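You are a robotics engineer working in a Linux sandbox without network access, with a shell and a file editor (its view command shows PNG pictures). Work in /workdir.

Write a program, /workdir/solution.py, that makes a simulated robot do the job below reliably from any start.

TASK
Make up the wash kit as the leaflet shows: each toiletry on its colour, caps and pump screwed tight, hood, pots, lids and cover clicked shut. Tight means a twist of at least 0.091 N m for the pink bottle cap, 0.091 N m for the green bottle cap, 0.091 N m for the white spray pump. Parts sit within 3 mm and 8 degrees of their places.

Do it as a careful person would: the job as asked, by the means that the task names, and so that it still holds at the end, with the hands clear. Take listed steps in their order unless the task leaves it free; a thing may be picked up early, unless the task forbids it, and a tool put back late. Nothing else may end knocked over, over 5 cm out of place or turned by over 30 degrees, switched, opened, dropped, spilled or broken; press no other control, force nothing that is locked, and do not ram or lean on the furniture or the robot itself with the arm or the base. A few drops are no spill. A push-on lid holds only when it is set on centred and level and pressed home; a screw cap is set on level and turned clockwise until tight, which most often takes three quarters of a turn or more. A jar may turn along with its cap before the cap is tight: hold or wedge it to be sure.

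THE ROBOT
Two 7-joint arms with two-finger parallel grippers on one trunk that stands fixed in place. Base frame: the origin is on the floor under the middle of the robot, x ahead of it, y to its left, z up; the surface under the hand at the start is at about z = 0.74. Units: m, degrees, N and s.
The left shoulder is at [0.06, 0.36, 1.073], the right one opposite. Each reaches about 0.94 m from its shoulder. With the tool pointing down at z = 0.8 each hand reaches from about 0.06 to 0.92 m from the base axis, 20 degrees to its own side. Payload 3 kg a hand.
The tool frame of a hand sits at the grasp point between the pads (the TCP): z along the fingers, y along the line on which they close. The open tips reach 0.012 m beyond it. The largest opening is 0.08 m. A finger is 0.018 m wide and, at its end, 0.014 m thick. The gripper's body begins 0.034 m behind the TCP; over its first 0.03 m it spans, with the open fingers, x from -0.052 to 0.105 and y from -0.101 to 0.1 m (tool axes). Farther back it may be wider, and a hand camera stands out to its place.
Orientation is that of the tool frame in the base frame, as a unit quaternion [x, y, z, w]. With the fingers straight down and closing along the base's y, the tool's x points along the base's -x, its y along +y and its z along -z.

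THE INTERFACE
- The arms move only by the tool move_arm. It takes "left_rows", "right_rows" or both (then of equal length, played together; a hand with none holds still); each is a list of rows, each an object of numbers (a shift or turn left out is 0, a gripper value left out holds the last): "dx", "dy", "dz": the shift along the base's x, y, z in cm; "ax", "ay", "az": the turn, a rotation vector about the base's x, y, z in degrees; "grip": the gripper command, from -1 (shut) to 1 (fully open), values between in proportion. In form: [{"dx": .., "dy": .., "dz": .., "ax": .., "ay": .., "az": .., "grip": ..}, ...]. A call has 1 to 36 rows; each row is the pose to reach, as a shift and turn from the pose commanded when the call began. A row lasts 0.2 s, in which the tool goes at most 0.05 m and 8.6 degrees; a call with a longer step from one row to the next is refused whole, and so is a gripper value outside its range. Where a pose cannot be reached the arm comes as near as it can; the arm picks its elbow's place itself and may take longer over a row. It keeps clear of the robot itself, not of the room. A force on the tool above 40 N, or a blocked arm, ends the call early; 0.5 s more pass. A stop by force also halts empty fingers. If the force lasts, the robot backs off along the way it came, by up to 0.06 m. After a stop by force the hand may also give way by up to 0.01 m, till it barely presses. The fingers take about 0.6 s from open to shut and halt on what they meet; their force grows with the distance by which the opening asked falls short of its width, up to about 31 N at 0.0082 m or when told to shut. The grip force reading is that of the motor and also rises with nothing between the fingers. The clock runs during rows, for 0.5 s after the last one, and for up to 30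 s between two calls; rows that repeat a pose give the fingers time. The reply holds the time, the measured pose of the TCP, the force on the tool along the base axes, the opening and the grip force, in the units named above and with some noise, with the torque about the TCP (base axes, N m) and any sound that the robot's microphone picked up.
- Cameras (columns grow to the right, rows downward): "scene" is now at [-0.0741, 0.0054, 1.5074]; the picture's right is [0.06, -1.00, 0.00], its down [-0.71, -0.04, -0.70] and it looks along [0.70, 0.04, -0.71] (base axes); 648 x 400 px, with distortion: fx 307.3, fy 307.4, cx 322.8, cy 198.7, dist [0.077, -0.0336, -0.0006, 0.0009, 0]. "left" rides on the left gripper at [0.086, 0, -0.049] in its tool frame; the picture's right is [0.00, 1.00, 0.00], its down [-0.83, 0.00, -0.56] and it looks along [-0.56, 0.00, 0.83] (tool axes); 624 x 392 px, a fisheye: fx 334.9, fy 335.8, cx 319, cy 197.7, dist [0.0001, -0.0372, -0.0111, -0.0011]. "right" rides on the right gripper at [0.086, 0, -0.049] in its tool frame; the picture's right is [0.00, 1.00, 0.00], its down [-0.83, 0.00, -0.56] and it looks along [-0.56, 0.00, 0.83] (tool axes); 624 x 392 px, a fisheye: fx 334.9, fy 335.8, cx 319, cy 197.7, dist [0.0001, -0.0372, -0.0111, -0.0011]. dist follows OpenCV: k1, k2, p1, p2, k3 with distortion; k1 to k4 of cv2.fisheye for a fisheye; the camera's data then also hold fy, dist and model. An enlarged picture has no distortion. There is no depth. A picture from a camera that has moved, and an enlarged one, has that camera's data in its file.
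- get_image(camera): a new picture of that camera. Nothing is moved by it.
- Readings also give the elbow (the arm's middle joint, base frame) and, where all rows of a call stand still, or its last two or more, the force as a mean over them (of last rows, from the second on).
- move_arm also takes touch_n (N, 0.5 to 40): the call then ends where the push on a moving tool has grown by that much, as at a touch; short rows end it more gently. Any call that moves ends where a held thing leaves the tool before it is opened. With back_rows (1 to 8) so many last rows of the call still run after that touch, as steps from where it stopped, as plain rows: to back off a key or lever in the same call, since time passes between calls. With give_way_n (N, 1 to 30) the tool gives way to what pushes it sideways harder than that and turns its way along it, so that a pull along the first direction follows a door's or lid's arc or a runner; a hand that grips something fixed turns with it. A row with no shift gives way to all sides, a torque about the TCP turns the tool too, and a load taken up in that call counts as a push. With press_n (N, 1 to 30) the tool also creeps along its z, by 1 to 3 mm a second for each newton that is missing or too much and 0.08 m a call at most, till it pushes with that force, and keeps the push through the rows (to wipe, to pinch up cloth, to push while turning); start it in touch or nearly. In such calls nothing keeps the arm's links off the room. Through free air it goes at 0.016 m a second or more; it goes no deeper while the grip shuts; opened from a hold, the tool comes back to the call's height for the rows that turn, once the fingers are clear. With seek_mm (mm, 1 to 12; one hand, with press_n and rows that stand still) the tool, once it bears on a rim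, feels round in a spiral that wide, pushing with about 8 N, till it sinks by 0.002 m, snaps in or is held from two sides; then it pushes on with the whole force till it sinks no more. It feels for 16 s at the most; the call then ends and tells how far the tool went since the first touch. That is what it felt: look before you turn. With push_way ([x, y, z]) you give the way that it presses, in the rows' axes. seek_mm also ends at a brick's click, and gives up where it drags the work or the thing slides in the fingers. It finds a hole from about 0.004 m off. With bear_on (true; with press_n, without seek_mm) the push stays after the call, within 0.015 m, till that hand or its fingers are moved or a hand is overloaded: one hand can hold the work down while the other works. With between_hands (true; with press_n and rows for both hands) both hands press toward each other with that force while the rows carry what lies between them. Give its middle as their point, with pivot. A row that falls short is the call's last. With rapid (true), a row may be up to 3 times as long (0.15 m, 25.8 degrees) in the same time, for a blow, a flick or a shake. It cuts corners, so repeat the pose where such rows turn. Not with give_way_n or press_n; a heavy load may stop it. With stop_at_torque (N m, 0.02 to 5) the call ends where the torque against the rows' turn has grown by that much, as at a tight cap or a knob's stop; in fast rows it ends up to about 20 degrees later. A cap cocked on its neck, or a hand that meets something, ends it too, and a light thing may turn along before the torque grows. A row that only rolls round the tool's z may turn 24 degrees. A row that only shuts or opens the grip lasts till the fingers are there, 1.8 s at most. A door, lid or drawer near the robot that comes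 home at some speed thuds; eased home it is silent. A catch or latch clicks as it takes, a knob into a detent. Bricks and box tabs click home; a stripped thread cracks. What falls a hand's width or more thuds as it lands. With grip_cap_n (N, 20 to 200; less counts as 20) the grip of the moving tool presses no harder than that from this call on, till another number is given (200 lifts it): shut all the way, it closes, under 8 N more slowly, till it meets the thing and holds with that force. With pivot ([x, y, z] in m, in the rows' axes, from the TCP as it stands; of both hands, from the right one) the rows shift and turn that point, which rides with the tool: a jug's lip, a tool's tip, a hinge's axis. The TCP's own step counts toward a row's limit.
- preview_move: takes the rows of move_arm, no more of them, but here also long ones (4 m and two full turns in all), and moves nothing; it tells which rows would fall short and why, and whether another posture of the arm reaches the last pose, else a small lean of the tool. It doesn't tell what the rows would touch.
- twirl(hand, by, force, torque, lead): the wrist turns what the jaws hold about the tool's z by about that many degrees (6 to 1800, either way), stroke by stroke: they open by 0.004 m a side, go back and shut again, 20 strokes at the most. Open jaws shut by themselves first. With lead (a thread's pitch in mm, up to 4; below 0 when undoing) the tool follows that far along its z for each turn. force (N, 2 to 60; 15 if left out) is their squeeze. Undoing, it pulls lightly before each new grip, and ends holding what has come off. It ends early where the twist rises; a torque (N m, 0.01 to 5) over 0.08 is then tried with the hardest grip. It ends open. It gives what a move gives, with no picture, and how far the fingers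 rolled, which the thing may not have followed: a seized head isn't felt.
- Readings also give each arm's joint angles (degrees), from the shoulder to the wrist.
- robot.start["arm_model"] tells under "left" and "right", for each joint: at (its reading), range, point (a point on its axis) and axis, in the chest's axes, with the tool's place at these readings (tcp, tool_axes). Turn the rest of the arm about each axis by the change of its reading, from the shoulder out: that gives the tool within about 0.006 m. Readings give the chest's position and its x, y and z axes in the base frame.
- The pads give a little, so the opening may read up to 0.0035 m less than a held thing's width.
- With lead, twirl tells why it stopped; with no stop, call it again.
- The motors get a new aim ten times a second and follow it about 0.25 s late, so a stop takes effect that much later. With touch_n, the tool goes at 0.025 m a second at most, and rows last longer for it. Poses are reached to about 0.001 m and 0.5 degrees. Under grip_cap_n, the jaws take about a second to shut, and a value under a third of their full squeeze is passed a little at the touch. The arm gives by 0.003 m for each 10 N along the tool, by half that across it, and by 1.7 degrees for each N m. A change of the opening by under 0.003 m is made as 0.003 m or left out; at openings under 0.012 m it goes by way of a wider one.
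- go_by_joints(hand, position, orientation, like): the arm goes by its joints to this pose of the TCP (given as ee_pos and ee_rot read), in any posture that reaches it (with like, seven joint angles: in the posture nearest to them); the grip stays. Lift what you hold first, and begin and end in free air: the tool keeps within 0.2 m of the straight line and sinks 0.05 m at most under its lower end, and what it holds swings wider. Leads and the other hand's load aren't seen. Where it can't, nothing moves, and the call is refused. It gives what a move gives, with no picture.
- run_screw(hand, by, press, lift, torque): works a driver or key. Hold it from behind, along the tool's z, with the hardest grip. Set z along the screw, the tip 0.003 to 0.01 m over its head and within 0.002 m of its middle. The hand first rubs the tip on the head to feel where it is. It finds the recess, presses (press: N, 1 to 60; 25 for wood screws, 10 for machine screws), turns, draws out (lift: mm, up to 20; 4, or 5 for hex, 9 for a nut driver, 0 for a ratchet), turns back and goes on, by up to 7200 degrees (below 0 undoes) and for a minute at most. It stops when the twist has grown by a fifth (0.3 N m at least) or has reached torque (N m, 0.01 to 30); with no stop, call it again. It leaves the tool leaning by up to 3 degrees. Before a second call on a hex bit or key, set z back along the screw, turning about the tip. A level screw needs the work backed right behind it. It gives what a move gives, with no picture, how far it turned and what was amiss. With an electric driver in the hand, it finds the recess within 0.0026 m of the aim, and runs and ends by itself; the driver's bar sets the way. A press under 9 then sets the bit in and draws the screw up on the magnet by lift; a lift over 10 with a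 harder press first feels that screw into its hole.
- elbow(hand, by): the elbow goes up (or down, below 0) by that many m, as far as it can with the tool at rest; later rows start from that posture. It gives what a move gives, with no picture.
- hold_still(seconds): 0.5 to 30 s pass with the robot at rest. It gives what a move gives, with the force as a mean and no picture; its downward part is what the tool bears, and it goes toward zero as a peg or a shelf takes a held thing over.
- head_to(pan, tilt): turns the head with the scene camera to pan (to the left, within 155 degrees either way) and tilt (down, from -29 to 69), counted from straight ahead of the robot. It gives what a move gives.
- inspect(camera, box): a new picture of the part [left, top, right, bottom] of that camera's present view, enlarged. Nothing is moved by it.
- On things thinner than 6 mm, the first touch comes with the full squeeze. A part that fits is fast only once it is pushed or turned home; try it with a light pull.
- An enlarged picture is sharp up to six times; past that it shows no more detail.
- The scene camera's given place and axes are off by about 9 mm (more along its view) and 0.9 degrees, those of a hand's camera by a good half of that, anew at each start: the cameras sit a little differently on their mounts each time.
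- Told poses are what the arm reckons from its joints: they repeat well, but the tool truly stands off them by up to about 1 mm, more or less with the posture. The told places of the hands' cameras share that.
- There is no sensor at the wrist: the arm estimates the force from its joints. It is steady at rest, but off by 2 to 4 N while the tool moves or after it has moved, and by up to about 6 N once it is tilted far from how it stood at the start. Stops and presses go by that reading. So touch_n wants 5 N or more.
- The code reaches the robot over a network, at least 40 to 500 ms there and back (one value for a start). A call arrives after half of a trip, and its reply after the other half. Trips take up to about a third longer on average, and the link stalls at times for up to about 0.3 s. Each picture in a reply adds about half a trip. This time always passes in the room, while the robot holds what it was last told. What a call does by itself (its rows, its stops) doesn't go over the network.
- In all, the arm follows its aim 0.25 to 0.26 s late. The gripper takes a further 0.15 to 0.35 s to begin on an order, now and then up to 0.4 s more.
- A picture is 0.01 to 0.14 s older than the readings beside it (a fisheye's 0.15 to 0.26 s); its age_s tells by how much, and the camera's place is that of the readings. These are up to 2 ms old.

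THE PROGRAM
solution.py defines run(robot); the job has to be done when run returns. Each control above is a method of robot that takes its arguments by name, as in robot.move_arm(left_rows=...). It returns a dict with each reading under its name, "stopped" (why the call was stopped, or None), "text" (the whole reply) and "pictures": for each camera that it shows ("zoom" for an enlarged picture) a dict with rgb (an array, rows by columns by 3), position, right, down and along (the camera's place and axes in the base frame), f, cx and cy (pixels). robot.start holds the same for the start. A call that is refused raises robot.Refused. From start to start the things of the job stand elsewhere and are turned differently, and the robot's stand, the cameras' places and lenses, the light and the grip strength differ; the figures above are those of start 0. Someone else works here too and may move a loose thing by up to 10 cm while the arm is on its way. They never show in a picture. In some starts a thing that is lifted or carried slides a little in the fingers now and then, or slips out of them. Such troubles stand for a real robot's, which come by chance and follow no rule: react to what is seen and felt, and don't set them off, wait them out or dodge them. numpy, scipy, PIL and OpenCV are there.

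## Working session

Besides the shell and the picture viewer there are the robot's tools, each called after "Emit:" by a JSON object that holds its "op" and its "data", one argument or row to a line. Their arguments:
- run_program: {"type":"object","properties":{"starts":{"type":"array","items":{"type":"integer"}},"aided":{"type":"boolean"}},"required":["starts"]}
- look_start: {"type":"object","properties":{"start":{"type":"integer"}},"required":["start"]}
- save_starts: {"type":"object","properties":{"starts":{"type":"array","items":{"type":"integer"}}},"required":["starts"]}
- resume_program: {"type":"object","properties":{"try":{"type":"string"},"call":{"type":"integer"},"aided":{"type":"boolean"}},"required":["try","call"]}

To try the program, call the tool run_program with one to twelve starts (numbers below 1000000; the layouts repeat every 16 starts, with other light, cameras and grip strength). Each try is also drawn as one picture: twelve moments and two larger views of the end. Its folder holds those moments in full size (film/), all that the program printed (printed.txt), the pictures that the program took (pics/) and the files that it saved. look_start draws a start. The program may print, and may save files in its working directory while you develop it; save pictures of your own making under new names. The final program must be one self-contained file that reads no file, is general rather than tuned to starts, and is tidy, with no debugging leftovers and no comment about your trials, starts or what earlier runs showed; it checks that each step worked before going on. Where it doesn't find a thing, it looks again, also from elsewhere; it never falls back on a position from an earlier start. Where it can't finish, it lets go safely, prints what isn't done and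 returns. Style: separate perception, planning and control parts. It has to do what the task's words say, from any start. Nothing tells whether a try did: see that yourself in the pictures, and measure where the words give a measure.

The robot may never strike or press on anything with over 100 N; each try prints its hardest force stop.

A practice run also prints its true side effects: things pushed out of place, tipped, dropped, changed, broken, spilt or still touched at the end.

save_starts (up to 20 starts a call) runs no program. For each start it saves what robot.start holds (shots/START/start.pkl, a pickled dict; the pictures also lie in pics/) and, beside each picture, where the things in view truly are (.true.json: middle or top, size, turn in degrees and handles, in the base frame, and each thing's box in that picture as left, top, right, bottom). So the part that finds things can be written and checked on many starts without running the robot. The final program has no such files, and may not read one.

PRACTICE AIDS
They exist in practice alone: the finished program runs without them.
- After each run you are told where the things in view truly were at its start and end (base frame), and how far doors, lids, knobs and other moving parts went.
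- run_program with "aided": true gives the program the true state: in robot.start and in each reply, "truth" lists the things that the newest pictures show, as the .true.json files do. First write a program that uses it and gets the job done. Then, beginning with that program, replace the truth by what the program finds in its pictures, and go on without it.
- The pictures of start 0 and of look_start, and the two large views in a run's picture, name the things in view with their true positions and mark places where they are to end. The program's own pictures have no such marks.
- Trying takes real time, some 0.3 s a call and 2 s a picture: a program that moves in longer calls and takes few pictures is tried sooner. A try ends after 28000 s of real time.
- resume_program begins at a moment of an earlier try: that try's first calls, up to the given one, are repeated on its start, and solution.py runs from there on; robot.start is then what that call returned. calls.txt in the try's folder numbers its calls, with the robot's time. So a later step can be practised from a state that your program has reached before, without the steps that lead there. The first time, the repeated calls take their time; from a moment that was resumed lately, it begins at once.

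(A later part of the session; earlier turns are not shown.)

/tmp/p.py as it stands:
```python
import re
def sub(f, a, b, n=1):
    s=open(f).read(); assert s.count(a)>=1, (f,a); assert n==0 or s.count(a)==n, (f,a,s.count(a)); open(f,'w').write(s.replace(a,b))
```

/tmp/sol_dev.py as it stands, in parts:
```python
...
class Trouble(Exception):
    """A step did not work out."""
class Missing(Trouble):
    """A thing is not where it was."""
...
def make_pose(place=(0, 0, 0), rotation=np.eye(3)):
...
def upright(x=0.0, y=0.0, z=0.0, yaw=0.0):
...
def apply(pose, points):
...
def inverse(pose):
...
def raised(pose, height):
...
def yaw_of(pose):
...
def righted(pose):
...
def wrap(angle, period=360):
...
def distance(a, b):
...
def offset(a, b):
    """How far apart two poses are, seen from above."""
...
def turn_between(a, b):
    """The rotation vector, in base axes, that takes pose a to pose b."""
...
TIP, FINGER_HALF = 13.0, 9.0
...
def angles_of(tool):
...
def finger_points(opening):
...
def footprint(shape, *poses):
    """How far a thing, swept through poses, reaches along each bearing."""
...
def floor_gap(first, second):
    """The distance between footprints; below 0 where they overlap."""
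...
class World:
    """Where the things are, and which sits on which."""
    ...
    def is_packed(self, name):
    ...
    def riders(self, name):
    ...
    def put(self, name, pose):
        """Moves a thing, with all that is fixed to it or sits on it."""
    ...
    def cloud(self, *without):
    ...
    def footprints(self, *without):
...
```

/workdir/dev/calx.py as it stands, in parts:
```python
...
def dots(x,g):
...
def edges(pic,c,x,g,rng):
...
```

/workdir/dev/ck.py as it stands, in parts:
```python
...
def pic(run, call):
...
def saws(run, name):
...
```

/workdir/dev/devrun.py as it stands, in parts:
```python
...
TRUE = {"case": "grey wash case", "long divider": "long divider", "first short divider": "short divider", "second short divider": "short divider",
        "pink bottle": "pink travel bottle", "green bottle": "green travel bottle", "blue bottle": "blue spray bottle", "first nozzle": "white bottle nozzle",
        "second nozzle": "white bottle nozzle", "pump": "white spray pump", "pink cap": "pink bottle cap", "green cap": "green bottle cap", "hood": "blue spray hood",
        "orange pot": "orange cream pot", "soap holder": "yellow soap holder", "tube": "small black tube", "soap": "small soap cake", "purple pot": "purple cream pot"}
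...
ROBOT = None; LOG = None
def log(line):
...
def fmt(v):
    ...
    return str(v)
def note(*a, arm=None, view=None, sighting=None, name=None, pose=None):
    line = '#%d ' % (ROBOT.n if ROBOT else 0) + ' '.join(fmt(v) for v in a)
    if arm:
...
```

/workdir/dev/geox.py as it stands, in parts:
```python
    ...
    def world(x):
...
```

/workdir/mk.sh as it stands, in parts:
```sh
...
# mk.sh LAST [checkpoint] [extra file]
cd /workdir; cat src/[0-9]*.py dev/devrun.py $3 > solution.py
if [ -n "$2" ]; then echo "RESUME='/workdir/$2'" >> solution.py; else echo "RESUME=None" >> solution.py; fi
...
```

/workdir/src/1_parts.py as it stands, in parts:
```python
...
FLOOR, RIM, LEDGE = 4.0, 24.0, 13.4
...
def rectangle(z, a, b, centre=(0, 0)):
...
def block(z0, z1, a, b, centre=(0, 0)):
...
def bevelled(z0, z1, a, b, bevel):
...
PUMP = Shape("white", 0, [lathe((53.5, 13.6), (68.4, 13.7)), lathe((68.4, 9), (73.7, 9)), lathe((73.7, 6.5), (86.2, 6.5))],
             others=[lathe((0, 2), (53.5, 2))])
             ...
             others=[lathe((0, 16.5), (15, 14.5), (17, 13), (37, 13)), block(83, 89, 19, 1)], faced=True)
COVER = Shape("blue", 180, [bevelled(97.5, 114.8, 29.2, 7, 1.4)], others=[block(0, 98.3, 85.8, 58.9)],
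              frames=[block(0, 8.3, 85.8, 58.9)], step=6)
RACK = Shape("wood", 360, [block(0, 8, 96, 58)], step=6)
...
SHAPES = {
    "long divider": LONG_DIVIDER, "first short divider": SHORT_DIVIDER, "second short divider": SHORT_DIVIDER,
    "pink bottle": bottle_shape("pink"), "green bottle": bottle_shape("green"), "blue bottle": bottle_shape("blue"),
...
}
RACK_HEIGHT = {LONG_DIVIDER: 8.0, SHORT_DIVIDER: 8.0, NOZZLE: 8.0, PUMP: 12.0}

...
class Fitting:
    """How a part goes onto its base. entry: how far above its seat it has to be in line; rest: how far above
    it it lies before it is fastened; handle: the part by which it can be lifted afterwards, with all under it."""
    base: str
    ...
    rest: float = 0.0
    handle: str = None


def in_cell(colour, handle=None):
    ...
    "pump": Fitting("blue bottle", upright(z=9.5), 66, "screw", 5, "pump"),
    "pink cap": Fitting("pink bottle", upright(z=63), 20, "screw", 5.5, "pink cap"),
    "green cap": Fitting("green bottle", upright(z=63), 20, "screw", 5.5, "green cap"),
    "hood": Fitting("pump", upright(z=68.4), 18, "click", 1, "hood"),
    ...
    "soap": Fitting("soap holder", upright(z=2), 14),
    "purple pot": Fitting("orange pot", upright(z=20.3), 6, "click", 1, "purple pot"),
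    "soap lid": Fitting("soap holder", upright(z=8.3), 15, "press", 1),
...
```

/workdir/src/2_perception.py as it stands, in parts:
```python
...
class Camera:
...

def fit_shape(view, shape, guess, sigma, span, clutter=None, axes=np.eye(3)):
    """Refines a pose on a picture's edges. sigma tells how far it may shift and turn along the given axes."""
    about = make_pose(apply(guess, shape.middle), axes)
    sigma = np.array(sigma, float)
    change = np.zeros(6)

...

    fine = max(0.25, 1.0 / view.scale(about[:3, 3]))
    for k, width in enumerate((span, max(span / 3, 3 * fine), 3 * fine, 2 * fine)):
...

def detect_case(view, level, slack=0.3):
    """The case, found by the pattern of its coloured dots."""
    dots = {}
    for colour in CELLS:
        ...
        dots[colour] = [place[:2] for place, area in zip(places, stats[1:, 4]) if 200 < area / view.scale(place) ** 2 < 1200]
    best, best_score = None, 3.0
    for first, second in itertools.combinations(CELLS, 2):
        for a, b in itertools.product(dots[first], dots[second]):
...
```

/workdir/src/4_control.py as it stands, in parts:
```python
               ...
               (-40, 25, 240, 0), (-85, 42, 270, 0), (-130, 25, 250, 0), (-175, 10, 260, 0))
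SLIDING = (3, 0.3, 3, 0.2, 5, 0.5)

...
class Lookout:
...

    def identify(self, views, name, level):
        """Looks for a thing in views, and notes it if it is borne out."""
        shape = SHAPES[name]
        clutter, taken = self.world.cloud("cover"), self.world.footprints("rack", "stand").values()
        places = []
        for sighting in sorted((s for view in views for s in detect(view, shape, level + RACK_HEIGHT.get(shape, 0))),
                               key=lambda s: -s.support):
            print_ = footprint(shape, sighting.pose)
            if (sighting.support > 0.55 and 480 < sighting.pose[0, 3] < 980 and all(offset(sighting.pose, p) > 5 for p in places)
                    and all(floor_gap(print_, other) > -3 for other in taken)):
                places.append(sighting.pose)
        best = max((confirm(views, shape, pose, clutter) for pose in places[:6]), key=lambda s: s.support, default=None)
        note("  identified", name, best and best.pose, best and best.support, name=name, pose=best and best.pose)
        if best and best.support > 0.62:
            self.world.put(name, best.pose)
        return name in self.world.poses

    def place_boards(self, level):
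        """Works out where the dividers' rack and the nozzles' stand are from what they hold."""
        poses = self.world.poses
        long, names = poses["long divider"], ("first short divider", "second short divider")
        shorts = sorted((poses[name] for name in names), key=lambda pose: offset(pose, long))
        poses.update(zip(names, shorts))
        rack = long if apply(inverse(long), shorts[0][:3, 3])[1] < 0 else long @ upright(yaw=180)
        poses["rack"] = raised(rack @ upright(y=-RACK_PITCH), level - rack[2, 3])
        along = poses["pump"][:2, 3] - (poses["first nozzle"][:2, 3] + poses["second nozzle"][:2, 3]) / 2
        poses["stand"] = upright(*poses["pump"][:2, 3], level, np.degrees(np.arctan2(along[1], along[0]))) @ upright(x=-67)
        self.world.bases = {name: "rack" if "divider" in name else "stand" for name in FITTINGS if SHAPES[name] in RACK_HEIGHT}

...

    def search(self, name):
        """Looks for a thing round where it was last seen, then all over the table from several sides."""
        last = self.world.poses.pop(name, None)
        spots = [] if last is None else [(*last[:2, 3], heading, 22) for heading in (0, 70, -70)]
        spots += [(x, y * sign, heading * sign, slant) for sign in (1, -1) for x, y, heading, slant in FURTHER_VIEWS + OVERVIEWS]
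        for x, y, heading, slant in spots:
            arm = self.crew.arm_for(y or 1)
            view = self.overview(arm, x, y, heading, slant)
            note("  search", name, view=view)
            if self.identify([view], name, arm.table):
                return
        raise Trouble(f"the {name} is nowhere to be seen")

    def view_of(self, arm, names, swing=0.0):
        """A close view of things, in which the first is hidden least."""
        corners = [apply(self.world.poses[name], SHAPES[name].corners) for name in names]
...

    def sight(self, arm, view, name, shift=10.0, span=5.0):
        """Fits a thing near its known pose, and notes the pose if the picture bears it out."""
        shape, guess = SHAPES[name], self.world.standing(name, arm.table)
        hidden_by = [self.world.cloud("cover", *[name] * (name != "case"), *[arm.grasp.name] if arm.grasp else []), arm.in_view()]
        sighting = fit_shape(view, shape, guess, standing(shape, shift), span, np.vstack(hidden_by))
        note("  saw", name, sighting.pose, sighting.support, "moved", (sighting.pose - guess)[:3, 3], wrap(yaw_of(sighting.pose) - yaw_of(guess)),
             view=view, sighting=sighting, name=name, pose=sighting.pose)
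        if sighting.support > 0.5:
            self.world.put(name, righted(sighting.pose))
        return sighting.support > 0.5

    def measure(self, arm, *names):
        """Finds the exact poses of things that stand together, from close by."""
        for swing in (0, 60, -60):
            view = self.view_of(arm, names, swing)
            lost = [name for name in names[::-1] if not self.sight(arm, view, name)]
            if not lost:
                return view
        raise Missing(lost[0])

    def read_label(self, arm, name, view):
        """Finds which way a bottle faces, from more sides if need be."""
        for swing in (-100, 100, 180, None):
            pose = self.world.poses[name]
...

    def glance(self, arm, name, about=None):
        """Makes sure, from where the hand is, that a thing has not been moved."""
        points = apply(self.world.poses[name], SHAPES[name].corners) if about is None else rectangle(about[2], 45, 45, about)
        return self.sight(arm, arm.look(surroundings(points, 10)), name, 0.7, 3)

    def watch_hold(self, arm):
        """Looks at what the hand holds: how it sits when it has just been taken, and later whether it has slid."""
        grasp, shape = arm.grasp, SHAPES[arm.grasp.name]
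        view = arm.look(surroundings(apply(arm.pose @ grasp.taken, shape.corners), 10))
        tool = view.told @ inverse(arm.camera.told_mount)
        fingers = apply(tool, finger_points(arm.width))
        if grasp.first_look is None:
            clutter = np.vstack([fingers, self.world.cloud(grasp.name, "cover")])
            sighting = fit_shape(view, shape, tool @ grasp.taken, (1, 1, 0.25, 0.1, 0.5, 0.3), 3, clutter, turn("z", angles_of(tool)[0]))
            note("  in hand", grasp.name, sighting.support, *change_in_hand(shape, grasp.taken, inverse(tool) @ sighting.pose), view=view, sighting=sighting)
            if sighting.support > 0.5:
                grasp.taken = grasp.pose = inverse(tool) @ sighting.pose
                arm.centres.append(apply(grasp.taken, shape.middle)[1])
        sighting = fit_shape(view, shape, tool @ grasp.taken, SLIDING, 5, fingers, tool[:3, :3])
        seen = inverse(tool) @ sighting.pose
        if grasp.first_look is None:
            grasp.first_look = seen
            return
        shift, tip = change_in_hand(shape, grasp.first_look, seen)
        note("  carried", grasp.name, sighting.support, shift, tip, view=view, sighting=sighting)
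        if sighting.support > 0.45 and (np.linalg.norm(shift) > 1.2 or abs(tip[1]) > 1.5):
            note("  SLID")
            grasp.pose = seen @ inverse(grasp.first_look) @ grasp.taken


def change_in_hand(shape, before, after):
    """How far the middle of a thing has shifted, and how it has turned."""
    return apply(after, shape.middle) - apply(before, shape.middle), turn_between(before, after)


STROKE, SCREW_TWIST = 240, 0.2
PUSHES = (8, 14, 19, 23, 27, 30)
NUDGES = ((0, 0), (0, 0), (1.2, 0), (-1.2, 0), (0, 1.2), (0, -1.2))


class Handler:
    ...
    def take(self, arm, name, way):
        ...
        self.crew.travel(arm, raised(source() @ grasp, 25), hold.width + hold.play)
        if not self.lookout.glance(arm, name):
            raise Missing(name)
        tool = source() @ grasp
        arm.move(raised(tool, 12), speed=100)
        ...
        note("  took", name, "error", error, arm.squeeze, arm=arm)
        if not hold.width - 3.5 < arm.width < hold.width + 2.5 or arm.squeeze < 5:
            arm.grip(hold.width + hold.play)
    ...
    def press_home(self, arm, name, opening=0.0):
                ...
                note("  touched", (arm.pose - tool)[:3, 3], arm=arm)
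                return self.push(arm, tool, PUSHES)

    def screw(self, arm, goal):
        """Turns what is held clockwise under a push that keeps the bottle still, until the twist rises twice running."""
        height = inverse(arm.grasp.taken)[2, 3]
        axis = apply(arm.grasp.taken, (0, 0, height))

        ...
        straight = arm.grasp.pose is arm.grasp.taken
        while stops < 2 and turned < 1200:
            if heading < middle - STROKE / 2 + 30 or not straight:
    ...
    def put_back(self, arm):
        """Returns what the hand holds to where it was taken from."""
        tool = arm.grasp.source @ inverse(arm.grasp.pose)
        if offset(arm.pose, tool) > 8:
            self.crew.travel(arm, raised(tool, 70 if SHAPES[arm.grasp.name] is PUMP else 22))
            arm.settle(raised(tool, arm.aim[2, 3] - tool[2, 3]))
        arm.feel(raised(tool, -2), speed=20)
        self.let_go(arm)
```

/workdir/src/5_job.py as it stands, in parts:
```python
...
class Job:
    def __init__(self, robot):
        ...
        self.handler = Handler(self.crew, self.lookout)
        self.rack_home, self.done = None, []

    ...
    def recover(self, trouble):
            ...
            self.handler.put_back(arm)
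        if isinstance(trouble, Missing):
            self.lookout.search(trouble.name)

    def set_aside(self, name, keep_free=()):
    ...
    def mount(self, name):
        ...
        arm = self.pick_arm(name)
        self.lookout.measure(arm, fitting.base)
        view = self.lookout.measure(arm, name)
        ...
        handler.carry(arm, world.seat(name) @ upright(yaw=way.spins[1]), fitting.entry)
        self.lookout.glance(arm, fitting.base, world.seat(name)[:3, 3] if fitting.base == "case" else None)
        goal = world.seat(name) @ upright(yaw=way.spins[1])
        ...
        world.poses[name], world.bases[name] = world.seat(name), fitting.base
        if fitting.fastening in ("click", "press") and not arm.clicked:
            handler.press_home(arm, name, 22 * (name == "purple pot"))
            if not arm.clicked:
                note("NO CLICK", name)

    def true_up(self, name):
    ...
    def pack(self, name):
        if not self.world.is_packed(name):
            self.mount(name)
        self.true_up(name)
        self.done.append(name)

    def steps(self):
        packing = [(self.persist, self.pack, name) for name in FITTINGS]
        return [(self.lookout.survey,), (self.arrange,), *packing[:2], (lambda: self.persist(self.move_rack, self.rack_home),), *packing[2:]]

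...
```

View /workdir/pics/m.png

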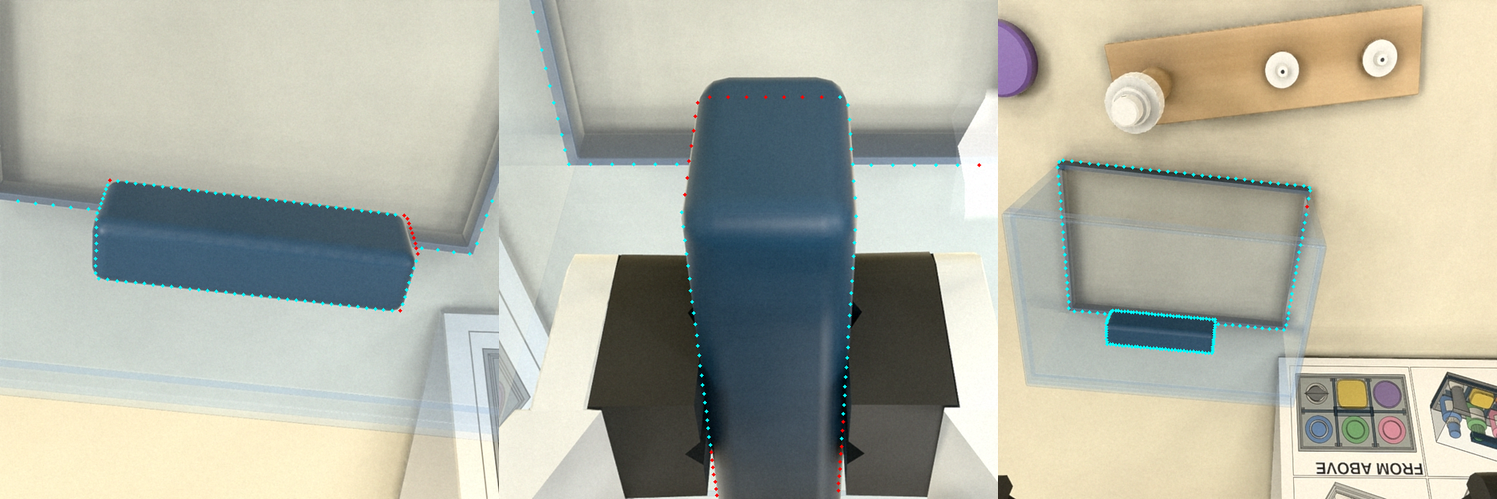

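```bash
cd /workdir; cat > /tmp/e3.py <<'E'
exec(open('/tmp/p.py').read())
f='src/1_parts.py'
sub(f,"[bevelled(97.5, 114.8, 29.2, 7, 1.4)]","[bevelled(96.7, 114.2, 29.4, 7, 1.4)]")
sub(f,"frames=[block(0, 8.3, 85.8, 58.9)]","frames=[block(0, 7.9, 85.8, 58.9)]")
sub(f,'''"purple pot": Fitting("orange pot", upright(z=20.3), 6, "click", 1, "purple pot")''','''"purple pot": Fitting("orange pot", upright(z=20.3), 6, "press", 1, "purple pot")''')
sub(f,'''RACK_HEIGHT = {''','''IN_CELLS = {"pink": "pink bottle", "green": "green bottle", "blue": "blue bottle",
            "orange": "orange pot", "yellow": "soap holder", "black": "tube"}
RACK_HEIGHT = {''')
f='src/2_perception.py'
sub(f,'''def detect_case(view, level, slack=0.3):
    """The case, found by the pattern of its coloured dots."""
''','''def detect_case(view, level, slack=0.3, filled=()):
    """The case, found by the pattern of its coloured dots, or of the parts in the cells that are filled."""
''')
sub(f,'''    best, best_score = None, 3.0
''','''        if colour in filled:
            dots[colour] = [sighting.pose[:2, 3] for sighting in detect(view, SHAPES[IN_CELLS[colour]], level + FLOOR, most=2)]
    best, best_score = None, 2.7 if filled else 3.0
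''')
sub(f,'''def fit_shape(view, shape, guess, sigma, span, clutter=None, axes=np.eye(3)):
    """Refines a pose on a picture's edges. sigma tells how far it may shift and turn along the given axes."""
    about = make_pose(apply(guess, shape.middle), axes)
''','''def fit_shape(view, shape, guess, sigma, span, clutter=None, about=None):
    """Refines a pose on a picture's edges. sigma tells how far it may shift and turn, in the frame given by about."""
    middle = apply(guess, shape.middle)
    about = make_pose(middle) if about is None else about
''')
sub(f,"fine = max(0.25, 1.0 / view.scale(about[:3, 3]))","fine = max(0.25, 1.0 / view.scale(middle))")

f='src/4_control.py'
s=open(f).read()
a=s.index("    def identify(self, views"); b=s.index("    def place_boards(")
s=s[:a]+'''    def identify(self, views, name, level):
        """Looks in views for a thing that stands on the table or its rack. Notes it, and tells so, if it is borne out."""
        shape, along = SHAPES[name], [name, *self.world.riders(name)]
        clutter, taken = self.world.cloud("cover", *along), self.world.footprints("rack", "stand", *along).values()
        heights = {RACK_HEIGHT.get(shape, 0), 0} if name in self.world.poses and shape is not PUMP else {RACK_HEIGHT.get(shape, 0)}
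        places = []
        for sighting in sorted((s for view in views for height in heights for s in detect(view, shape, level + height)),
                               key=lambda s: -s.support):
            print_ = footprint(shape, sighting.pose)
            if (sighting.support > 0.55 and 480 < sighting.pose[0, 3] < 1020 and all(distance(sighting.pose, p) > 5 for p in places)
                    and all(floor_gap(print_, other) > -3 for other in taken)):
                places.append(sighting.pose)
        best = max((confirm(views, shape, pose, clutter) for pose in places[:6]), key=lambda s: s.support, default=None)
        note("  identified", name, best and best.pose, best and best.support, name=name, pose=best and best.pose)
        if best is None or best.support < 0.62:
            return False
        if best.pose[2, 3] < level + 4:
            self.world.bases.pop(name, None)
        self.world.put(name, best.pose)
        return True

    def identify_case(self, view, level):
        sighting = detect_case(view, level, filled=[colour for colour, name in IN_CELLS.items() if self.world.is_packed(name)])
        if sighting and sighting.support > 0.5:
            self.world.put("case", sighting.pose)
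            return True

'''+s[b:]
a=s.index("    def search(self, name)"); b=s.index("    def view_of(")
s=s[:a]+'''    def search(self, name):
        """Looks for a thing round where it was last seen, then all over the table from several sides."""
        last = self.world.poses.get(name)
        spots = [] if last is None else [(*last[:2, 3], heading, 22) for heading in (0, 70, -70)]
        for sign in (1, -1) if last is None or last[1, 3] > 0 else (-1, 1):
            spots += [(x, y * sign, heading * sign, slant) for x, y, heading, slant in FURTHER_VIEWS + OVERVIEWS]
        for x, y, heading, slant in spots:
            arm = self.crew.arm_for(y or 1)
            view = self.overview(arm, x, y, heading, slant)
            note("  search", name, view=view)
            if self.identify_case(view, arm.table) if name == "case" else self.identify([view], name, arm.table):
                return
        raise Trouble(f"the {name} is nowhere to be seen")

'''+s[b:]
a=s.index("    def sight(self, arm"); b=s.index("    def read_label(")
s=s[:a]+'''    def sight(self, arm, view, name, shift=10.0, span=5.0):
        """Fits a thing near its known pose, and notes the pose if the picture bears it out."""
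        shape, guess = SHAPES[name], self.world.standing(name, arm.table)
        hidden_by = [self.world.cloud("cover", *[name] * (name != "case"), *[arm.grasp.name] if arm.grasp else []), arm.in_view()]
        sighting = fit_shape(view, shape, guess, standing(shape, shift), span, np.vstack(hidden_by))
        if offset(sighting.pose, guess) > span / 2:
            sighting = fit_shape(view, shape, righted(sighting.pose), standing(shape, shift), span, np.vstack(hidden_by))
        note("  saw", name, sighting.pose, sighting.support, "moved", (sighting.pose - guess)[:3, 3], wrap(yaw_of(sighting.pose) - yaw_of(guess)),
             view=view, sighting=sighting, name=name, pose=sighting.pose)
        if sighting.support > SURE:
            self.world.put(name, righted(sighting.pose))
        return sighting

    def measure(self, arm, *names):
        """Finds the exact poses of things that stand together, from close by."""
        for swing in (0, 60, -60):
            view = self.view_of(arm, names, swing)
            lost = [name for name in names[::-1] if self.sight(arm, view, name).support <= SURE]
            if not lost:
                return view
        raise Missing(lost[0])

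'''+s[b:]
a=s.index("    def glance(self, arm"); b=s.index("STROKE, SCREW_TWIST")
s=s[:a]+'''    def glance(self, arm, name, about=None):
        """Makes sure, from where the hand is, that a thing has not been moved."""
        points = apply(self.world.poses[name], SHAPES[name].corners) if about is None else rectangle(about[2], 45, 45, about)
        sighting = self.sight(arm, arm.look(surroundings(points, 10)), name, 0.7, 3)
        if sighting.edges and sighting.support < (0.3 if arm.grasp else SURE):
            raise Missing(name)

    def watch_hold(self, arm):
        """Looks at what the hand holds: how it sits when it has just been taken, and later whether it has slid."""
        grasp, shape = arm.grasp, SHAPES[arm.grasp.name]
        view = arm.look(surroundings(apply(arm.pose @ grasp.taken, shape.corners), 10))
        tool = view.told @ inverse(arm.camera.told_mount)
        fingers, pads = apply(tool, finger_points(max(arm.width, 12))), upright(*apply(tool, (0, 0, TIP / 2)), angles_of(tool)[0])
        if grasp.first_look is None:
            clutter = np.vstack([fingers, self.world.cloud(grasp.name, "cover")])
            sighting = fit_shape(view, shape, tool @ grasp.taken, GRIPPED, 3, clutter, pads)
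            note("  in hand", grasp.name, sighting.support, *change_in_hand(shape, grasp.taken, inverse(tool) @ sighting.pose), view=view, sighting=sighting)
            if sighting.support > SURE:
                grasp.taken = grasp.pose = inverse(tool) @ sighting.pose
                arm.centres.append(apply(grasp.taken, shape.middle)[1])
        sighting = fit_shape(view, shape, tool @ grasp.taken, SLIDING, 7, fingers, pads)
        seen = inverse(tool) @ sighting.pose
        note(arm=arm, held=grasp.name)
        if grasp.first_look is None:
            grasp.first_look = seen
            return
        shift, tip = change_in_hand(shape, grasp.first_look, seen)
        note("  carried", grasp.name, sighting.support, shift, tip, view=view, sighting=sighting)
        if sighting.support > 0.45 and (np.linalg.norm(shift) > 1.3 or abs(tip[1]) > 2):
            note("  SLID")
            grasp.pose = seen @ inverse(grasp.first_look) @ grasp.taken


def change_in_hand(shape, before, after):
    """How far the middle of a thing has shifted, and how it has turned."""
    return apply(after, shape.middle) - apply(before, shape.middle), turn_between(before, after)


'''+s[b:]
open(f,'w').write(s)
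sub(f,"SLIDING = (3, 0.3, 3, 0.2, 5, 0.5)","SURE = 0.55\nGRIPPED, SLIDING = (1, 1, 0.25, 0.1, 0.5, 0.3), (0.15, 0.3, 4, 0.2, 2, 0.5)")
sub(f,'''        if not self.lookout.glance(arm, name):
            raise Missing(name)
''','''        self.lookout.glance(arm, name)
''')
sub(f,"or arm.squeeze < 5:","or arm.squeeze < 4:")
sub(f,'''        while stops < 2 and turned < 1200:''','''        while stops < (2 if turned > 620 else 4) and turned < 1200:''')
sub(f,'''        tool = arm.grasp.source @ inverse(arm.grasp.pose)
        if offset(arm.pose, tool) > 8:
            self.crew.travel(arm, raised(tool, 70 if SHAPES[arm.grasp.name] is PUMP else 22))
            arm.settle(raised(tool, arm.aim[2, 3] - tool[2, 3]))
''','''        tool = arm.grasp.source @ inverse(arm.grasp.pose)
        if offset(arm.pose, tool) > 8:
            over = raised(tool, 70 if SHAPES[arm.grasp.name] is PUMP else 22)
            self.crew.travel(arm, over)
            arm.settle(over)
''')
sub(f,'''                return self.push(arm, tool, PUSHES)
''','''                self.push(arm, tool, PUSHES)
                if arm.clicked or arm.pose[2, 3] - tool[2, 3] < 1:
                    return
                raise Trouble(f"the {name} does not click shut")
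        raise Trouble(f"there is no way to press the {name}")
''')

f='src/5_job.py'
sub(f,'''        if fitting.fastening in ("click", "press") and not arm.clicked:
            handler.press_home(arm, name, 22 * (name == "purple pot"))
            if not arm.clicked:
                note("NO CLICK", name)
''','''        if fitting.fastening in ("click", "press") and not arm.clicked:
            self.unclicked.add(name)
''')
sub(f,'''            self.mount(name)
        self.true_up(name)
''','''            self.mount(name)
        if name in self.unclicked:
            self.lookout.measure(self.crew.busy, name)
            self.handler.press_home(self.crew.busy, name, 22 * (name == "purple pot"))
            self.unclicked.remove(name)
        self.true_up(name)
''')
sub(f,"self.rack_home, self.done = None, []","self.rack_home, self.unclicked, self.done = None, set(), []")
sub(f,'''        if isinstance(trouble, Missing):
            self.lookout.search(trouble.name)
''','''        if isinstance(trouble, Missing):
            self.lookout.search("case" if self.world.riders(trouble.name) and self.world.is_packed(trouble.name) else trouble.name)
''')
f='dev/devrun.py'
sub(f,"def note(*a, arm=None, view=None, sighting=None, name=None, pose=None):\n",'''def note(*a, arm=None, view=None, sighting=None, name=None, pose=None, held=None):
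    if held:
        ts = [t for t in ROBOT.truth if t['name'] == TRUE.get(held)] if ROBOT else []
        if ts:
            t = min(ts, key=lambda t: np.linalg.norm(1000 * np.array(t['centre']) - arm.pose[:3, 3]))
            c = apply(inverse(arm.pose), 1000 * np.array(t['centre']))
            if arm.grasp.first_look is None: arm.grasp.true0 = c
            elif hasattr(arm.grasp, 'true0') and (np.linalg.norm(c - arm.grasp.true0) > 1.6 or t.get('tilt', 0) > 2): log('      TRUE SLIDE %s %s tilt %s' % (held, fmt(c - arm.grasp.true0), t.get('tilt')))
        return
''')
E
python3 /tmp/e3.py && ./mk.sh 99 && echo ok
```

```text
ok
```

```bash
cd /workdir; cat > /tmp/e4.py <<'E'
exec(open('/tmp/p.py').read())
f='src/1_parts.py'
sub(f,'''it it lies before it is fastened; handle: the part by which it can be lifted afterwards, with all under it."""''','''it it lies before it is fastened; handle: the part by which it can be lifted afterwards, with all under it;
    mark: the part that shows the seat better than the base does."""''')
sub(f,"    handle: str = None\n","    handle: str = None\n    mark: str = None\n")
sub(f,'5.5, "pink cap")','5.5, "pink cap", "first nozzle")')
sub(f,'5.5, "green cap")','5.5, "green cap", "second nozzle")')
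f='src/5_job.py'
sub(f,"self.lookout.measure(arm, fitting.base)","self.lookout.measure(arm, fitting.mark or fitting.base)")
sub(f,"self.lookout.glance(arm, fitting.base,","self.lookout.glance(arm, fitting.mark or fitting.base,")
sub(f,'''"case" if self.world.riders(trouble.name) and self.world.is_packed(trouble.name) else''','''"case" if trouble.name in self.done else''')
E
python3 /tmp/e4.py && ./mk.sh 99 && echo ok
cp /tmp/p.py dev/p.py
```

```text
ok
```

Emit:
{"op": "run_program", "data": {
  "starts": [3,4,5,6,7,8,9,10],
  "aided": true
}}

```text
start 3: the program ran to its end; ended at 174 s after 82 calls; force stops 0; side effects: none; picture: runs/035_start3/film.png
truly, at the start (base frame, m): grey wash case middle [0.706, -0.019, 0.752], turned -95.0 degrees; long divider middle [0.852, 0.275, 0.757], turned -85.0 degrees; short divider middle [0.812, 0.271, 0.757], turned -85.0 degrees; short divider middle [0.772, 0.267, 0.757], turned -85.0 degrees; pink travel bottle middle [0.825, 0.11, 0.777], turned -104.0 degrees; white bottle nozzle middle [0.711, -0.228, 0.756], turned -99.0 degrees; green travel bottle middle [0.702, 0.155, 0.777], turned -119.0 degrees; white bottle nozzle middle [0.702, -0.286, 0.756], turned -99.0 degrees; blue spray bottle middle [0.684, 0.319, 0.777], turned -84.0 degrees; orange cream pot middle [0.579, 0.126, 0.753], turned -107.0 degrees; yellow soap holder middle [0.693, 0.244, 0.748], turned -106.0 degrees; small soap cake middle [0.601, 0.325, 0.75], turned -108.0 degrees; small black tube middle [0.571, 0.391, 0.784], turned -86.0 degrees; pink bottle cap middle [0.704, -0.159, 0.752], turned -87.0 degrees; green bottle cap middle [0.634, -0.142, 0.752], turned -81.0 degrees; white spray pump middle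 [0.69, -0.363, 0.795], turned -99.0 degrees
truly, at the end (base frame, m): grey wash case middle [0.67, 0.0, 0.752], turned -90.0 degrees; long divider middle [0.852, 0.275, 0.757], turned -85.0 degrees; short divider middle [0.812, 0.271, 0.757], turned -85.0 degrees; short divider middle [0.772, 0.267, 0.757], turned -85.0 degrees; pink travel bottle middle [0.825, 0.11, 0.777], turned -104.0 degrees; white bottle nozzle middle [0.711, -0.228, 0.756], turned -99.0 degrees; green travel bottle middle [0.702, 0.155, 0.777], turned -119.0 degrees; white bottle nozzle middle [0.702, -0.286, 0.756], turned -99.0 degrees; blue spray bottle middle [0.684, 0.319, 0.777], turned -84.0 degrees; orange cream pot middle [0.579, 0.126, 0.753], turned -107.0 degrees; yellow soap holder middle [0.693, 0.244, 0.748], turned -106.0 degrees; small soap cake middle [0.601, 0.325, 0.75], turned -108.0 degrees; small black tube middle [0.571, 0.391, 0.784], turned -86.0 degrees; pink bottle cap middle [0.704, -0.159, 0.752], turned -87.0 degrees; green bottle cap middle [0.634, -0.142, 0.752], turned -81.0 degrees; white spray pump middle [0.69, -0.363, 0.795], turned -99.0 degrees
FAILED step 1 [] <run_path>.Trouble: there is no way to take the first short divider

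start 4: the program ran to its end; ended at 1423 s after 829 calls; force stops 0; side effects: none; picture: runs/035_start4/film.png
truly, at the start (base frame, m): grey wash case middle [0.754, 0.012, 0.752], turned -81.0 degrees; long divider middle [0.854, 0.326, 0.757], turned -98.0 degrees; short divider middle [0.814, 0.331, 0.757], turned -98.0 degrees; short divider middle [0.775, 0.337, 0.757], turned -98.0 degrees; pink travel bottle middle [0.685, 0.146, 0.777], turned -105.0 degrees; white bottle nozzle middle [0.668, -0.227, 0.756], turned -76.0 degrees; green travel bottle middle [0.791, 0.166, 0.777], turned -101.0 degrees; white bottle nozzle middle [0.682, -0.283, 0.756], turned -76.0 degrees; blue spray bottle middle [0.705, 0.263, 0.777], turned -100.0 degrees; orange cream pot middle [0.64, 0.074, 0.753], turned -87.0 degrees; yellow soap holder middle [0.602, 0.223, 0.748], turned -60.0 degrees; small soap cake middle [0.646, 0.334, 0.75], turned -89.0 degrees; small black tube middle [0.551, 0.385, 0.784], turned -71.0 degrees; pink bottle cap middle [0.556, -0.131, 0.752], turned -84.0 degrees; green bottle cap middle [0.564, -0.026, 0.752], turned -78.0 degrees; white spray pump middle [0.701, -0.358, 0.795], turned -76.0 degrees
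truly, at the end (base frame, m): grey wash case middle [0.666, 0.002, 0.752], turned -93.0 degrees; long divider middle [0.667, 0.002, 0.753], turned -93.0 degrees; short divider middle [0.668, 0.029, 0.753], turned -3.0 degrees; short divider middle [0.666, -0.025, 0.753], turned -3.0 degrees; pink travel bottle middle [0.696, 0.055, 0.781], turned -92.0 degrees; white bottle nozzle middle [0.696, 0.055, 0.819], turned -66.0 degrees; green travel bottle middle [0.693, 0.0, 0.781], turned -94.0 degrees; white bottle nozzle middle [0.693, 0.0, 0.819], turned -19.0 degrees; blue spray bottle middle [0.691, -0.054, 0.781], turned -94.0 degrees; orange cream pot middle [0.646, 0.06, 0.757], turned 0.0 degrees; yellow soap holder middle [0.639, 0.003, 0.752], turned -93.0 degrees; small soap cake middle [0.64, 0.004, 0.758], turned -4.0 degrees; small black tube middle [0.636, -0.051, 0.788], turned -93.0 degrees; pink bottle cap middle [0.696, 0.055, 0.819], turned -86.0 degrees; green bottle cap middle [0.693, 0.0, 0.819], turned -82.0 degrees; white spray pump middle [0.691, -0.054, 0.796], turned -49.0 degrees
FAILED step 20 ['soap lid'] <run_path>.Trouble: the soap lid is nowhere to be seen

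start 5: the program ran to its end; ended at 1186 s after 769 calls; force stops 0; side effects: none; picture: runs/035_start5/film.png
truly, at the start (base frame, m): grey wash case middle [0.754, 0.005, 0.752], turned -94.0 degrees; long divider middle [0.854, 0.261, 0.757], turned -94.0 degrees; short divider middle [0.814, 0.264, 0.757], turned -94.0 degrees; short divider middle [0.774, 0.266, 0.757], turned -94.0 degrees; pink travel bottle middle [0.638, 0.065, 0.777], turned -109.0 degrees; white bottle nozzle middle [0.684, -0.207, 0.756], turned -85.0 degrees; green travel bottle middle [0.706, 0.239, 0.777], turned -96.0 degrees; white bottle nozzle middle [0.689, -0.265, 0.756], turned -85.0 degrees; blue spray bottle middle [0.691, 0.332, 0.777], turned -96.0 degrees; orange cream pot middle [0.669, 0.157, 0.753], turned -104.0 degrees; yellow soap holder middle [0.591, 0.235, 0.748], turned -97.0 degrees; small soap cake middle [0.579, 0.325, 0.75], turned -73.0 degrees; small black tube middle [0.657, 0.463, 0.784], turned -43.0 degrees; pink bottle cap middle [0.553, -0.251, 0.752], turned -105.0 degrees; green bottle cap middle [0.638, -0.038, 0.752], turned -87.0 degrees; white spray pump middle [0.696, -0.343, 0.795], turned -85.0 degrees
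truly, at the end (base frame, m): grey wash case middle [0.674, 0.003, 0.752], turned -91.0 degrees; long divider middle [0.674, 0.004, 0.753], turned -91.0 degrees; short divider middle [0.674, 0.031, 0.753], turned -1.0 degrees; short divider middle [0.673, -0.023, 0.753], turned -1.0 degrees; pink travel bottle middle [0.702, 0.056, 0.781], turned -92.0 degrees; white bottle nozzle middle [0.702, 0.003, 0.819], turned -65.0 degrees; green travel bottle middle [0.702, 0.003, 0.781], turned -89.0 degrees; white bottle nozzle middle [0.701, 0.056, 0.819], turned -47.0 degrees; blue spray bottle middle [0.7, -0.051, 0.781], turned -90.0 degrees; orange cream pot middle [0.651, 0.061, 0.757], turned 89.0 degrees; yellow soap holder middle [0.647, 0.004, 0.752], turned -92.0 degrees; small soap cake middle [0.647, 0.004, 0.758], turned -7.0 degrees; small black tube middle [0.647, -0.052, 0.788], turned -91.0 degrees; pink bottle cap middle [0.702, 0.056, 0.819], turned -90.0 degrees; green bottle cap middle [0.702, 0.003, 0.819], turned -70.0 degrees; white spray pump middle [0.7, -0.051, 0.796], turned -55.0 degrees
FAILED step 20 ['soap lid'] <run_path>.Trouble: there is no way to take the soap lid

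start 6: the program ran to its end; ended at 441 s after 201 calls; force stops 0; side effects: none; picture: runs/035_start6/film.png
truly, at the start (base frame, m): grey wash case middle [0.756, -0.02, 0.752], turned -72.0 degrees; long divider middle [0.864, 0.257, 0.757], turned -92.0 degrees; short divider middle [0.824, 0.258, 0.757], turned -92.0 degrees; short divider middle [0.784, 0.259, 0.757], turned -92.0 degrees; pink travel bottle middle [0.696, 0.131, 0.777], turned -94.0 degrees; white bottle nozzle middle [0.692, -0.228, 0.756], turned -93.0 degrees; green travel bottle middle [0.69, 0.219, 0.777], turned -82.0 degrees; white bottle nozzle middle [0.688, -0.286, 0.756], turned -93.0 degrees; blue spray bottle middle [0.667, 0.313, 0.777], turned -66.0 degrees; orange cream pot middle [0.563, 0.069, 0.753], turned -84.0 degrees; yellow soap holder middle [0.553, 0.258, 0.748], turned -88.0 degrees; small soap cake middle [0.559, 0.352, 0.75], turned -96.0 degrees; small black tube middle [0.614, 0.399, 0.784], turned -71.0 degrees; pink bottle cap middle [0.559, -0.218, 0.752], turned -129.0 degrees; green bottle cap middle [0.631, -0.158, 0.752], turned -99.0 degrees; white spray pump middle [0.684, -0.364, 0.795], turned -93.0 degrees
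truly, at the end (base frame, m): grey wash case middle [0.671, 0.0, 0.752], turned -90.0 degrees; long divider middle [0.671, 0.0, 0.753], turned -90.0 degrees; short divider middle [0.824, 0.257, 0.757], turned -92.0 degrees; short divider middle [0.671, 0.027, 0.753], turned 0.0 degrees; pink travel bottle middle [0.696, 0.131, 0.777], turned -94.0 degrees; white bottle nozzle middle [0.692, -0.228, 0.756], turned -93.0 degrees; green travel bottle middle [0.69, 0.219, 0.777], turned -82.0 degrees; white bottle nozzle middle [0.688, -0.286, 0.756], turned -93.0 degrees; blue spray bottle middle [0.667, 0.313, 0.777], turned -66.0 degrees; orange cream pot middle [0.563, 0.069, 0.753], turned -84.0 degrees; yellow soap holder middle [0.553, 0.258, 0.748], turned -88.0 degrees; small soap cake middle [0.559, 0.352, 0.75], turned -96.0 degrees; small black tube middle [0.614, 0.399, 0.784], turned -71.0 degrees; pink bottle cap middle [0.559, -0.218, 0.752], turned -129.0 degrees; green bottle cap middle [0.631, -0.158, 0.752], turned -99.0 degrees; white spray pump middle [0.684, -0.364, 0.795], turned -93.0 degrees
FAILED step 5 ['second short divider'] <run_path>.Missing: the second short divider is not where it was

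start 7: the program ran to its end; ended at 407 s after 191 calls; force stops 0; side effects: none; picture: runs/035_start7/film.png
truly, at the start (base frame, m): grey wash case middle [0.696, 0.001, 0.752], turned -109.0 degrees; long divider middle [0.885, 0.318, 0.757], turned -101.0 degrees; short divider middle [0.845, 0.325, 0.757], turned -101.0 degrees; short divider middle [0.806, 0.332, 0.757], turned -101.0 degrees; pink travel bottle middle [0.686, 0.164, 0.777], turned -79.0 degrees; white bottle nozzle middle [0.733, -0.159, 0.756], turned -105.0 degrees; green travel bottle middle [0.714, 0.246, 0.777], turned -102.0 degrees; white bottle nozzle middle [0.718, -0.215, 0.756], turned -105.0 degrees; blue spray bottle middle [0.673, 0.31, 0.777], turned -103.0 degrees; orange cream pot middle [0.569, 0.103, 0.753], turned -102.0 degrees; yellow soap holder middle [0.59, 0.214, 0.748], turned -93.0 degrees; small soap cake middle [0.579, 0.324, 0.75], turned -85.0 degrees; small black tube middle [0.642, 0.459, 0.784], turned -90.0 degrees; pink bottle cap middle [0.596, -0.227, 0.752], turned -55.0 degrees; green bottle cap middle [0.616, -0.16, 0.752], turned -88.0 degrees; white spray pump middle [0.697, -0.29, 0.795], turned -105.0 degrees
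truly, at the end (base frame, m): grey wash case middle [0.669, -0.001, 0.752], turned -90.0 degrees; long divider middle [0.843, 0.324, 0.758], turned -101.0 degrees; short divider middle [0.804, 0.333, 0.758], turned -101.0 degrees; short divider middle [0.765, 0.341, 0.757], turned -101.0 degrees; pink travel bottle middle [0.686, 0.164, 0.777], turned -79.0 degrees; white bottle nozzle middle [0.733, -0.159, 0.756], turned -105.0 degrees; green travel bottle middle [0.77, 0.169, 0.778], turned -102.0 degrees; white bottle nozzle middle [0.718, -0.215, 0.756], turned -105.0 degrees; blue spray bottle middle [0.673, 0.31, 0.777], turned -103.0 degrees; orange cream pot middle [0.569, 0.103, 0.753], turned -102.0 degrees; yellow soap holder middle [0.59, 0.214, 0.748], turned -93.0 degrees; small soap cake middle [0.579, 0.324, 0.75], turned -85.0 degrees; small black tube middle [0.642, 0.459, 0.784], turned -90.0 degrees; pink bottle cap middle [0.596, -0.227, 0.752], turned -55.0 degrees; green bottle cap middle [0.616, -0.16, 0.752], turned -88.0 degrees; white spray pump middle [0.697, -0.29, 0.795], turned -105.0 degrees
FAILED step 2 ['long divider'] <run_path>.Trouble: the long divider is nowhere to be seen

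start 8: the program ran to its end; ended at 202 s after 110 calls; force stops 0; side effects: none; picture: runs/035_start8/film.png
truly, at the start (base frame, m): grey wash case middle [0.698, 0.003, 0.752], turned -103.0 degrees; long divider middle [0.902, 0.158, 0.757], turned -89.0 degrees; short divider middle [0.862, 0.157, 0.757], turned -89.0 degrees; short divider middle [0.822, 0.157, 0.757], turned -89.0 degrees; pink travel bottle middle [0.576, 0.06, 0.777], turned -56.0 degrees; white bottle nozzle middle [0.677, -0.235, 0.756], turned -93.0 degrees; green travel bottle middle [0.743, 0.202, 0.777], turned -92.0 degrees; white bottle nozzle middle [0.675, -0.293, 0.756], turned -93.0 degrees; blue spray bottle middle [0.689, 0.329, 0.777], turned -103.0 degrees; orange cream pot middle [0.622, 0.168, 0.753], turned -86.0 degrees; yellow soap holder middle [0.592, 0.262, 0.748], turned -54.0 degrees; small soap cake middle [0.696, 0.27, 0.75], turned -100.0 degrees; small black tube middle [0.569, 0.416, 0.784], turned -97.0 degrees; pink bottle cap middle [0.651, -0.135, 0.752], turned -73.0 degrees; green bottle cap middle [0.564, -0.044, 0.752], turned -59.0 degrees; white spray pump middle [0.671, -0.37, 0.795], turned -93.0 degrees
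truly, at the end (base frame, m): grey wash case middle [0.697, -0.006, 0.752], turned -103.0 degrees; long divider middle [0.902, 0.158, 0.757], turned -89.0 degrees; short divider middle [0.862, 0.157, 0.757], turned -89.0 degrees; short divider middle [0.822, 0.157, 0.757], turned -89.0 degrees; pink travel bottle middle [0.576, 0.06, 0.777], turned -56.0 degrees; white bottle nozzle middle [0.677, -0.235, 0.756], turned -93.0 degrees; green travel bottle middle [0.759, 0.428, 0.778], turned -92.0 degrees; white bottle nozzle middle [0.675, -0.293, 0.756], turned -93.0 degrees; blue spray bottle middle [0.689, 0.329, 0.777], turned -103.0 degrees; orange cream pot middle [0.622, 0.168, 0.753], turned -86.0 degrees; yellow soap holder middle [0.592, 0.262, 0.748], turned -54.0 degrees; small soap cake middle [0.696, 0.27, 0.75], turned -100.0 degrees; small black tube middle [0.569, 0.416, 0.784], turned -97.0 degrees; pink bottle cap middle [0.651, -0.135, 0.752], turned -73.0 degrees; green bottle cap middle [0.564, -0.044, 0.752], turned -59.0 degrees; white spray pump middle [0.671, -0.37, 0.795], turned -93.0 degrees
FAILED step 1 [] <run_path>.Trouble: the fingers did not close on the case

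start 9: the program ran to its end; ended at 278 s after 132 calls; force stops 0; side effects: none; picture: runs/035_start9/film.png
truly, at the start (base frame, m): grey wash case middle [0.775, -0.003, 0.752], turned -63.0 degrees; long divider middle [0.838, 0.251, 0.757], turned -85.0 degrees; short divider middle [0.798, 0.248, 0.757], turned -85.0 degrees; short divider middle [0.758, 0.245, 0.757], turned -85.0 degrees; pink travel bottle middle [0.584, 0.042, 0.777], turned -77.0 degrees; white bottle nozzle middle [0.731, -0.268, 0.756], turned -92.0 degrees; green travel bottle middle [0.671, 0.179, 0.777], turned -94.0 degrees; white bottle nozzle middle [0.729, -0.326, 0.756], turned -92.0 degrees; blue spray bottle middle [0.683, 0.268, 0.777], turned -72.0 degrees; orange cream pot middle [0.586, 0.127, 0.753], turned -118.0 degrees; yellow soap holder middle [0.592, 0.217, 0.748], turned -93.0 degrees; small soap cake middle [0.581, 0.309, 0.75], turned -71.0 degrees; small black tube middle [0.611, 0.451, 0.784], turned -84.0 degrees; pink bottle cap middle [0.671, -0.153, 0.752], turned -119.0 degrees; green bottle cap middle [0.573, -0.15, 0.752], turned -69.0 degrees; white spray pump middle [0.726, -0.404, 0.795], turned -92.0 degrees
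truly, at the end (base frame, m): grey wash case middle [0.671, -0.001, 0.752], turned -97.0 degrees; long divider middle [0.671, -0.001, 0.753], turned -97.0 degrees; short divider middle [0.674, 0.025, 0.753], turned -7.0 degrees; short divider middle [0.758, 0.245, 0.757], turned -85.0 degrees; pink travel bottle middle [0.584, 0.042, 0.777], turned -77.0 degrees; white bottle nozzle middle [0.731, -0.268, 0.756], turned -92.0 degrees; green travel bottle middle [0.671, 0.179, 0.777], turned -94.0 degrees; white bottle nozzle middle [0.729, -0.326, 0.756], turned -92.0 degrees; blue spray bottle middle [0.683, 0.268, 0.777], turned -72.0 degrees; orange cream pot middle [0.586, 0.127, 0.753], turned -118.0 degrees; yellow soap holder middle [0.592, 0.217, 0.748], turned -93.0 degrees; small soap cake middle [0.581, 0.309, 0.75], turned -71.0 degrees; small black tube middle [0.611, 0.451, 0.784], turned -84.0 degrees; pink bottle cap middle [0.671, -0.153, 0.752], turned -119.0 degrees; green bottle cap middle [0.573, -0.15, 0.752], turned -69.0 degrees; white spray pump middle [0.726, -0.404, 0.795], turned -92.0 degrees
FAILED step 5 ['second short divider'] <run_path>.Trouble: there is no way to take the second short divider

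start 10: the program ran to its end; ended at 441 s after 233 calls; force stops 0; side effects: none; picture: runs/035_start10/film.png
truly, at the start (base frame, m): grey wash case middle [0.737, -0.017, 0.752], turned -88.0 degrees; long divider middle [0.856, 0.237, 0.757], turned -93.0 degrees; short divider middle [0.816, 0.239, 0.757], turned -93.0 degrees; short divider middle [0.776, 0.242, 0.757], turned -93.0 degrees; pink travel bottle middle [0.612, 0.064, 0.777], turned -83.0 degrees; white bottle nozzle middle [0.668, -0.233, 0.756], turned -83.0 degrees; green travel bottle middle [0.69, 0.209, 0.777], turned -94.0 degrees; white bottle nozzle middle [0.675, -0.291, 0.756], turned -83.0 degrees; blue spray bottle middle [0.69, 0.308, 0.777], turned -60.0 degrees; orange cream pot middle [0.622, 0.14, 0.753], turned -80.0 degrees; yellow soap holder middle [0.596, 0.253, 0.748], turned -95.0 degrees; small soap cake middle [0.612, 0.312, 0.75], turned -88.0 degrees; small black tube middle [0.65, 0.461, 0.784], turned -79.0 degrees; pink bottle cap middle [0.65, -0.145, 0.752], turned -52.0 degrees; green bottle cap middle [0.591, -0.045, 0.752], turned -90.0 degrees; white spray pump middle [0.684, -0.368, 0.795], turned -83.0 degrees
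truly, at the end (base frame, m): grey wash case middle [0.737, -0.017, 0.752], turned -88.0 degrees; long divider middle [0.737, -0.017, 0.753], turned -88.0 degrees; short divider middle [0.736, 0.01, 0.753], turned 2.0 degrees; short divider middle [0.738, -0.044, 0.753], turned 2.0 degrees; pink travel bottle middle [0.761, 0.038, 0.781], turned -87.0 degrees; white bottle nozzle middle [0.668, -0.233, 0.756], turned -83.0 degrees; green travel bottle middle [0.762, -0.014, 0.781], turned -91.0 degrees; white bottle nozzle middle [0.675, -0.291, 0.756], turned -83.0 degrees; blue spray bottle middle [0.765, -0.068, 0.781], turned -86.0 degrees; orange cream pot middle [0.622, 0.14, 0.753], turned -80.0 degrees; yellow soap holder middle [0.596, 0.253, 0.748], turned -95.0 degrees; small soap cake middle [0.612, 0.312, 0.75], turned -88.0 degrees; small black tube middle [0.65, 0.461, 0.784], turned -79.0 degrees; pink bottle cap middle [0.65, -0.145, 0.752], turned -52.0 degrees; green bottle cap middle [0.591, -0.045, 0.752], turned -90.0 degrees; white spray pump middle [0.684, -0.368, 0.795], turned -83.0 degrees
FAILED step 9 ['first nozzle'] <run_path>.Trouble: there is no way to take the first nozzle
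```

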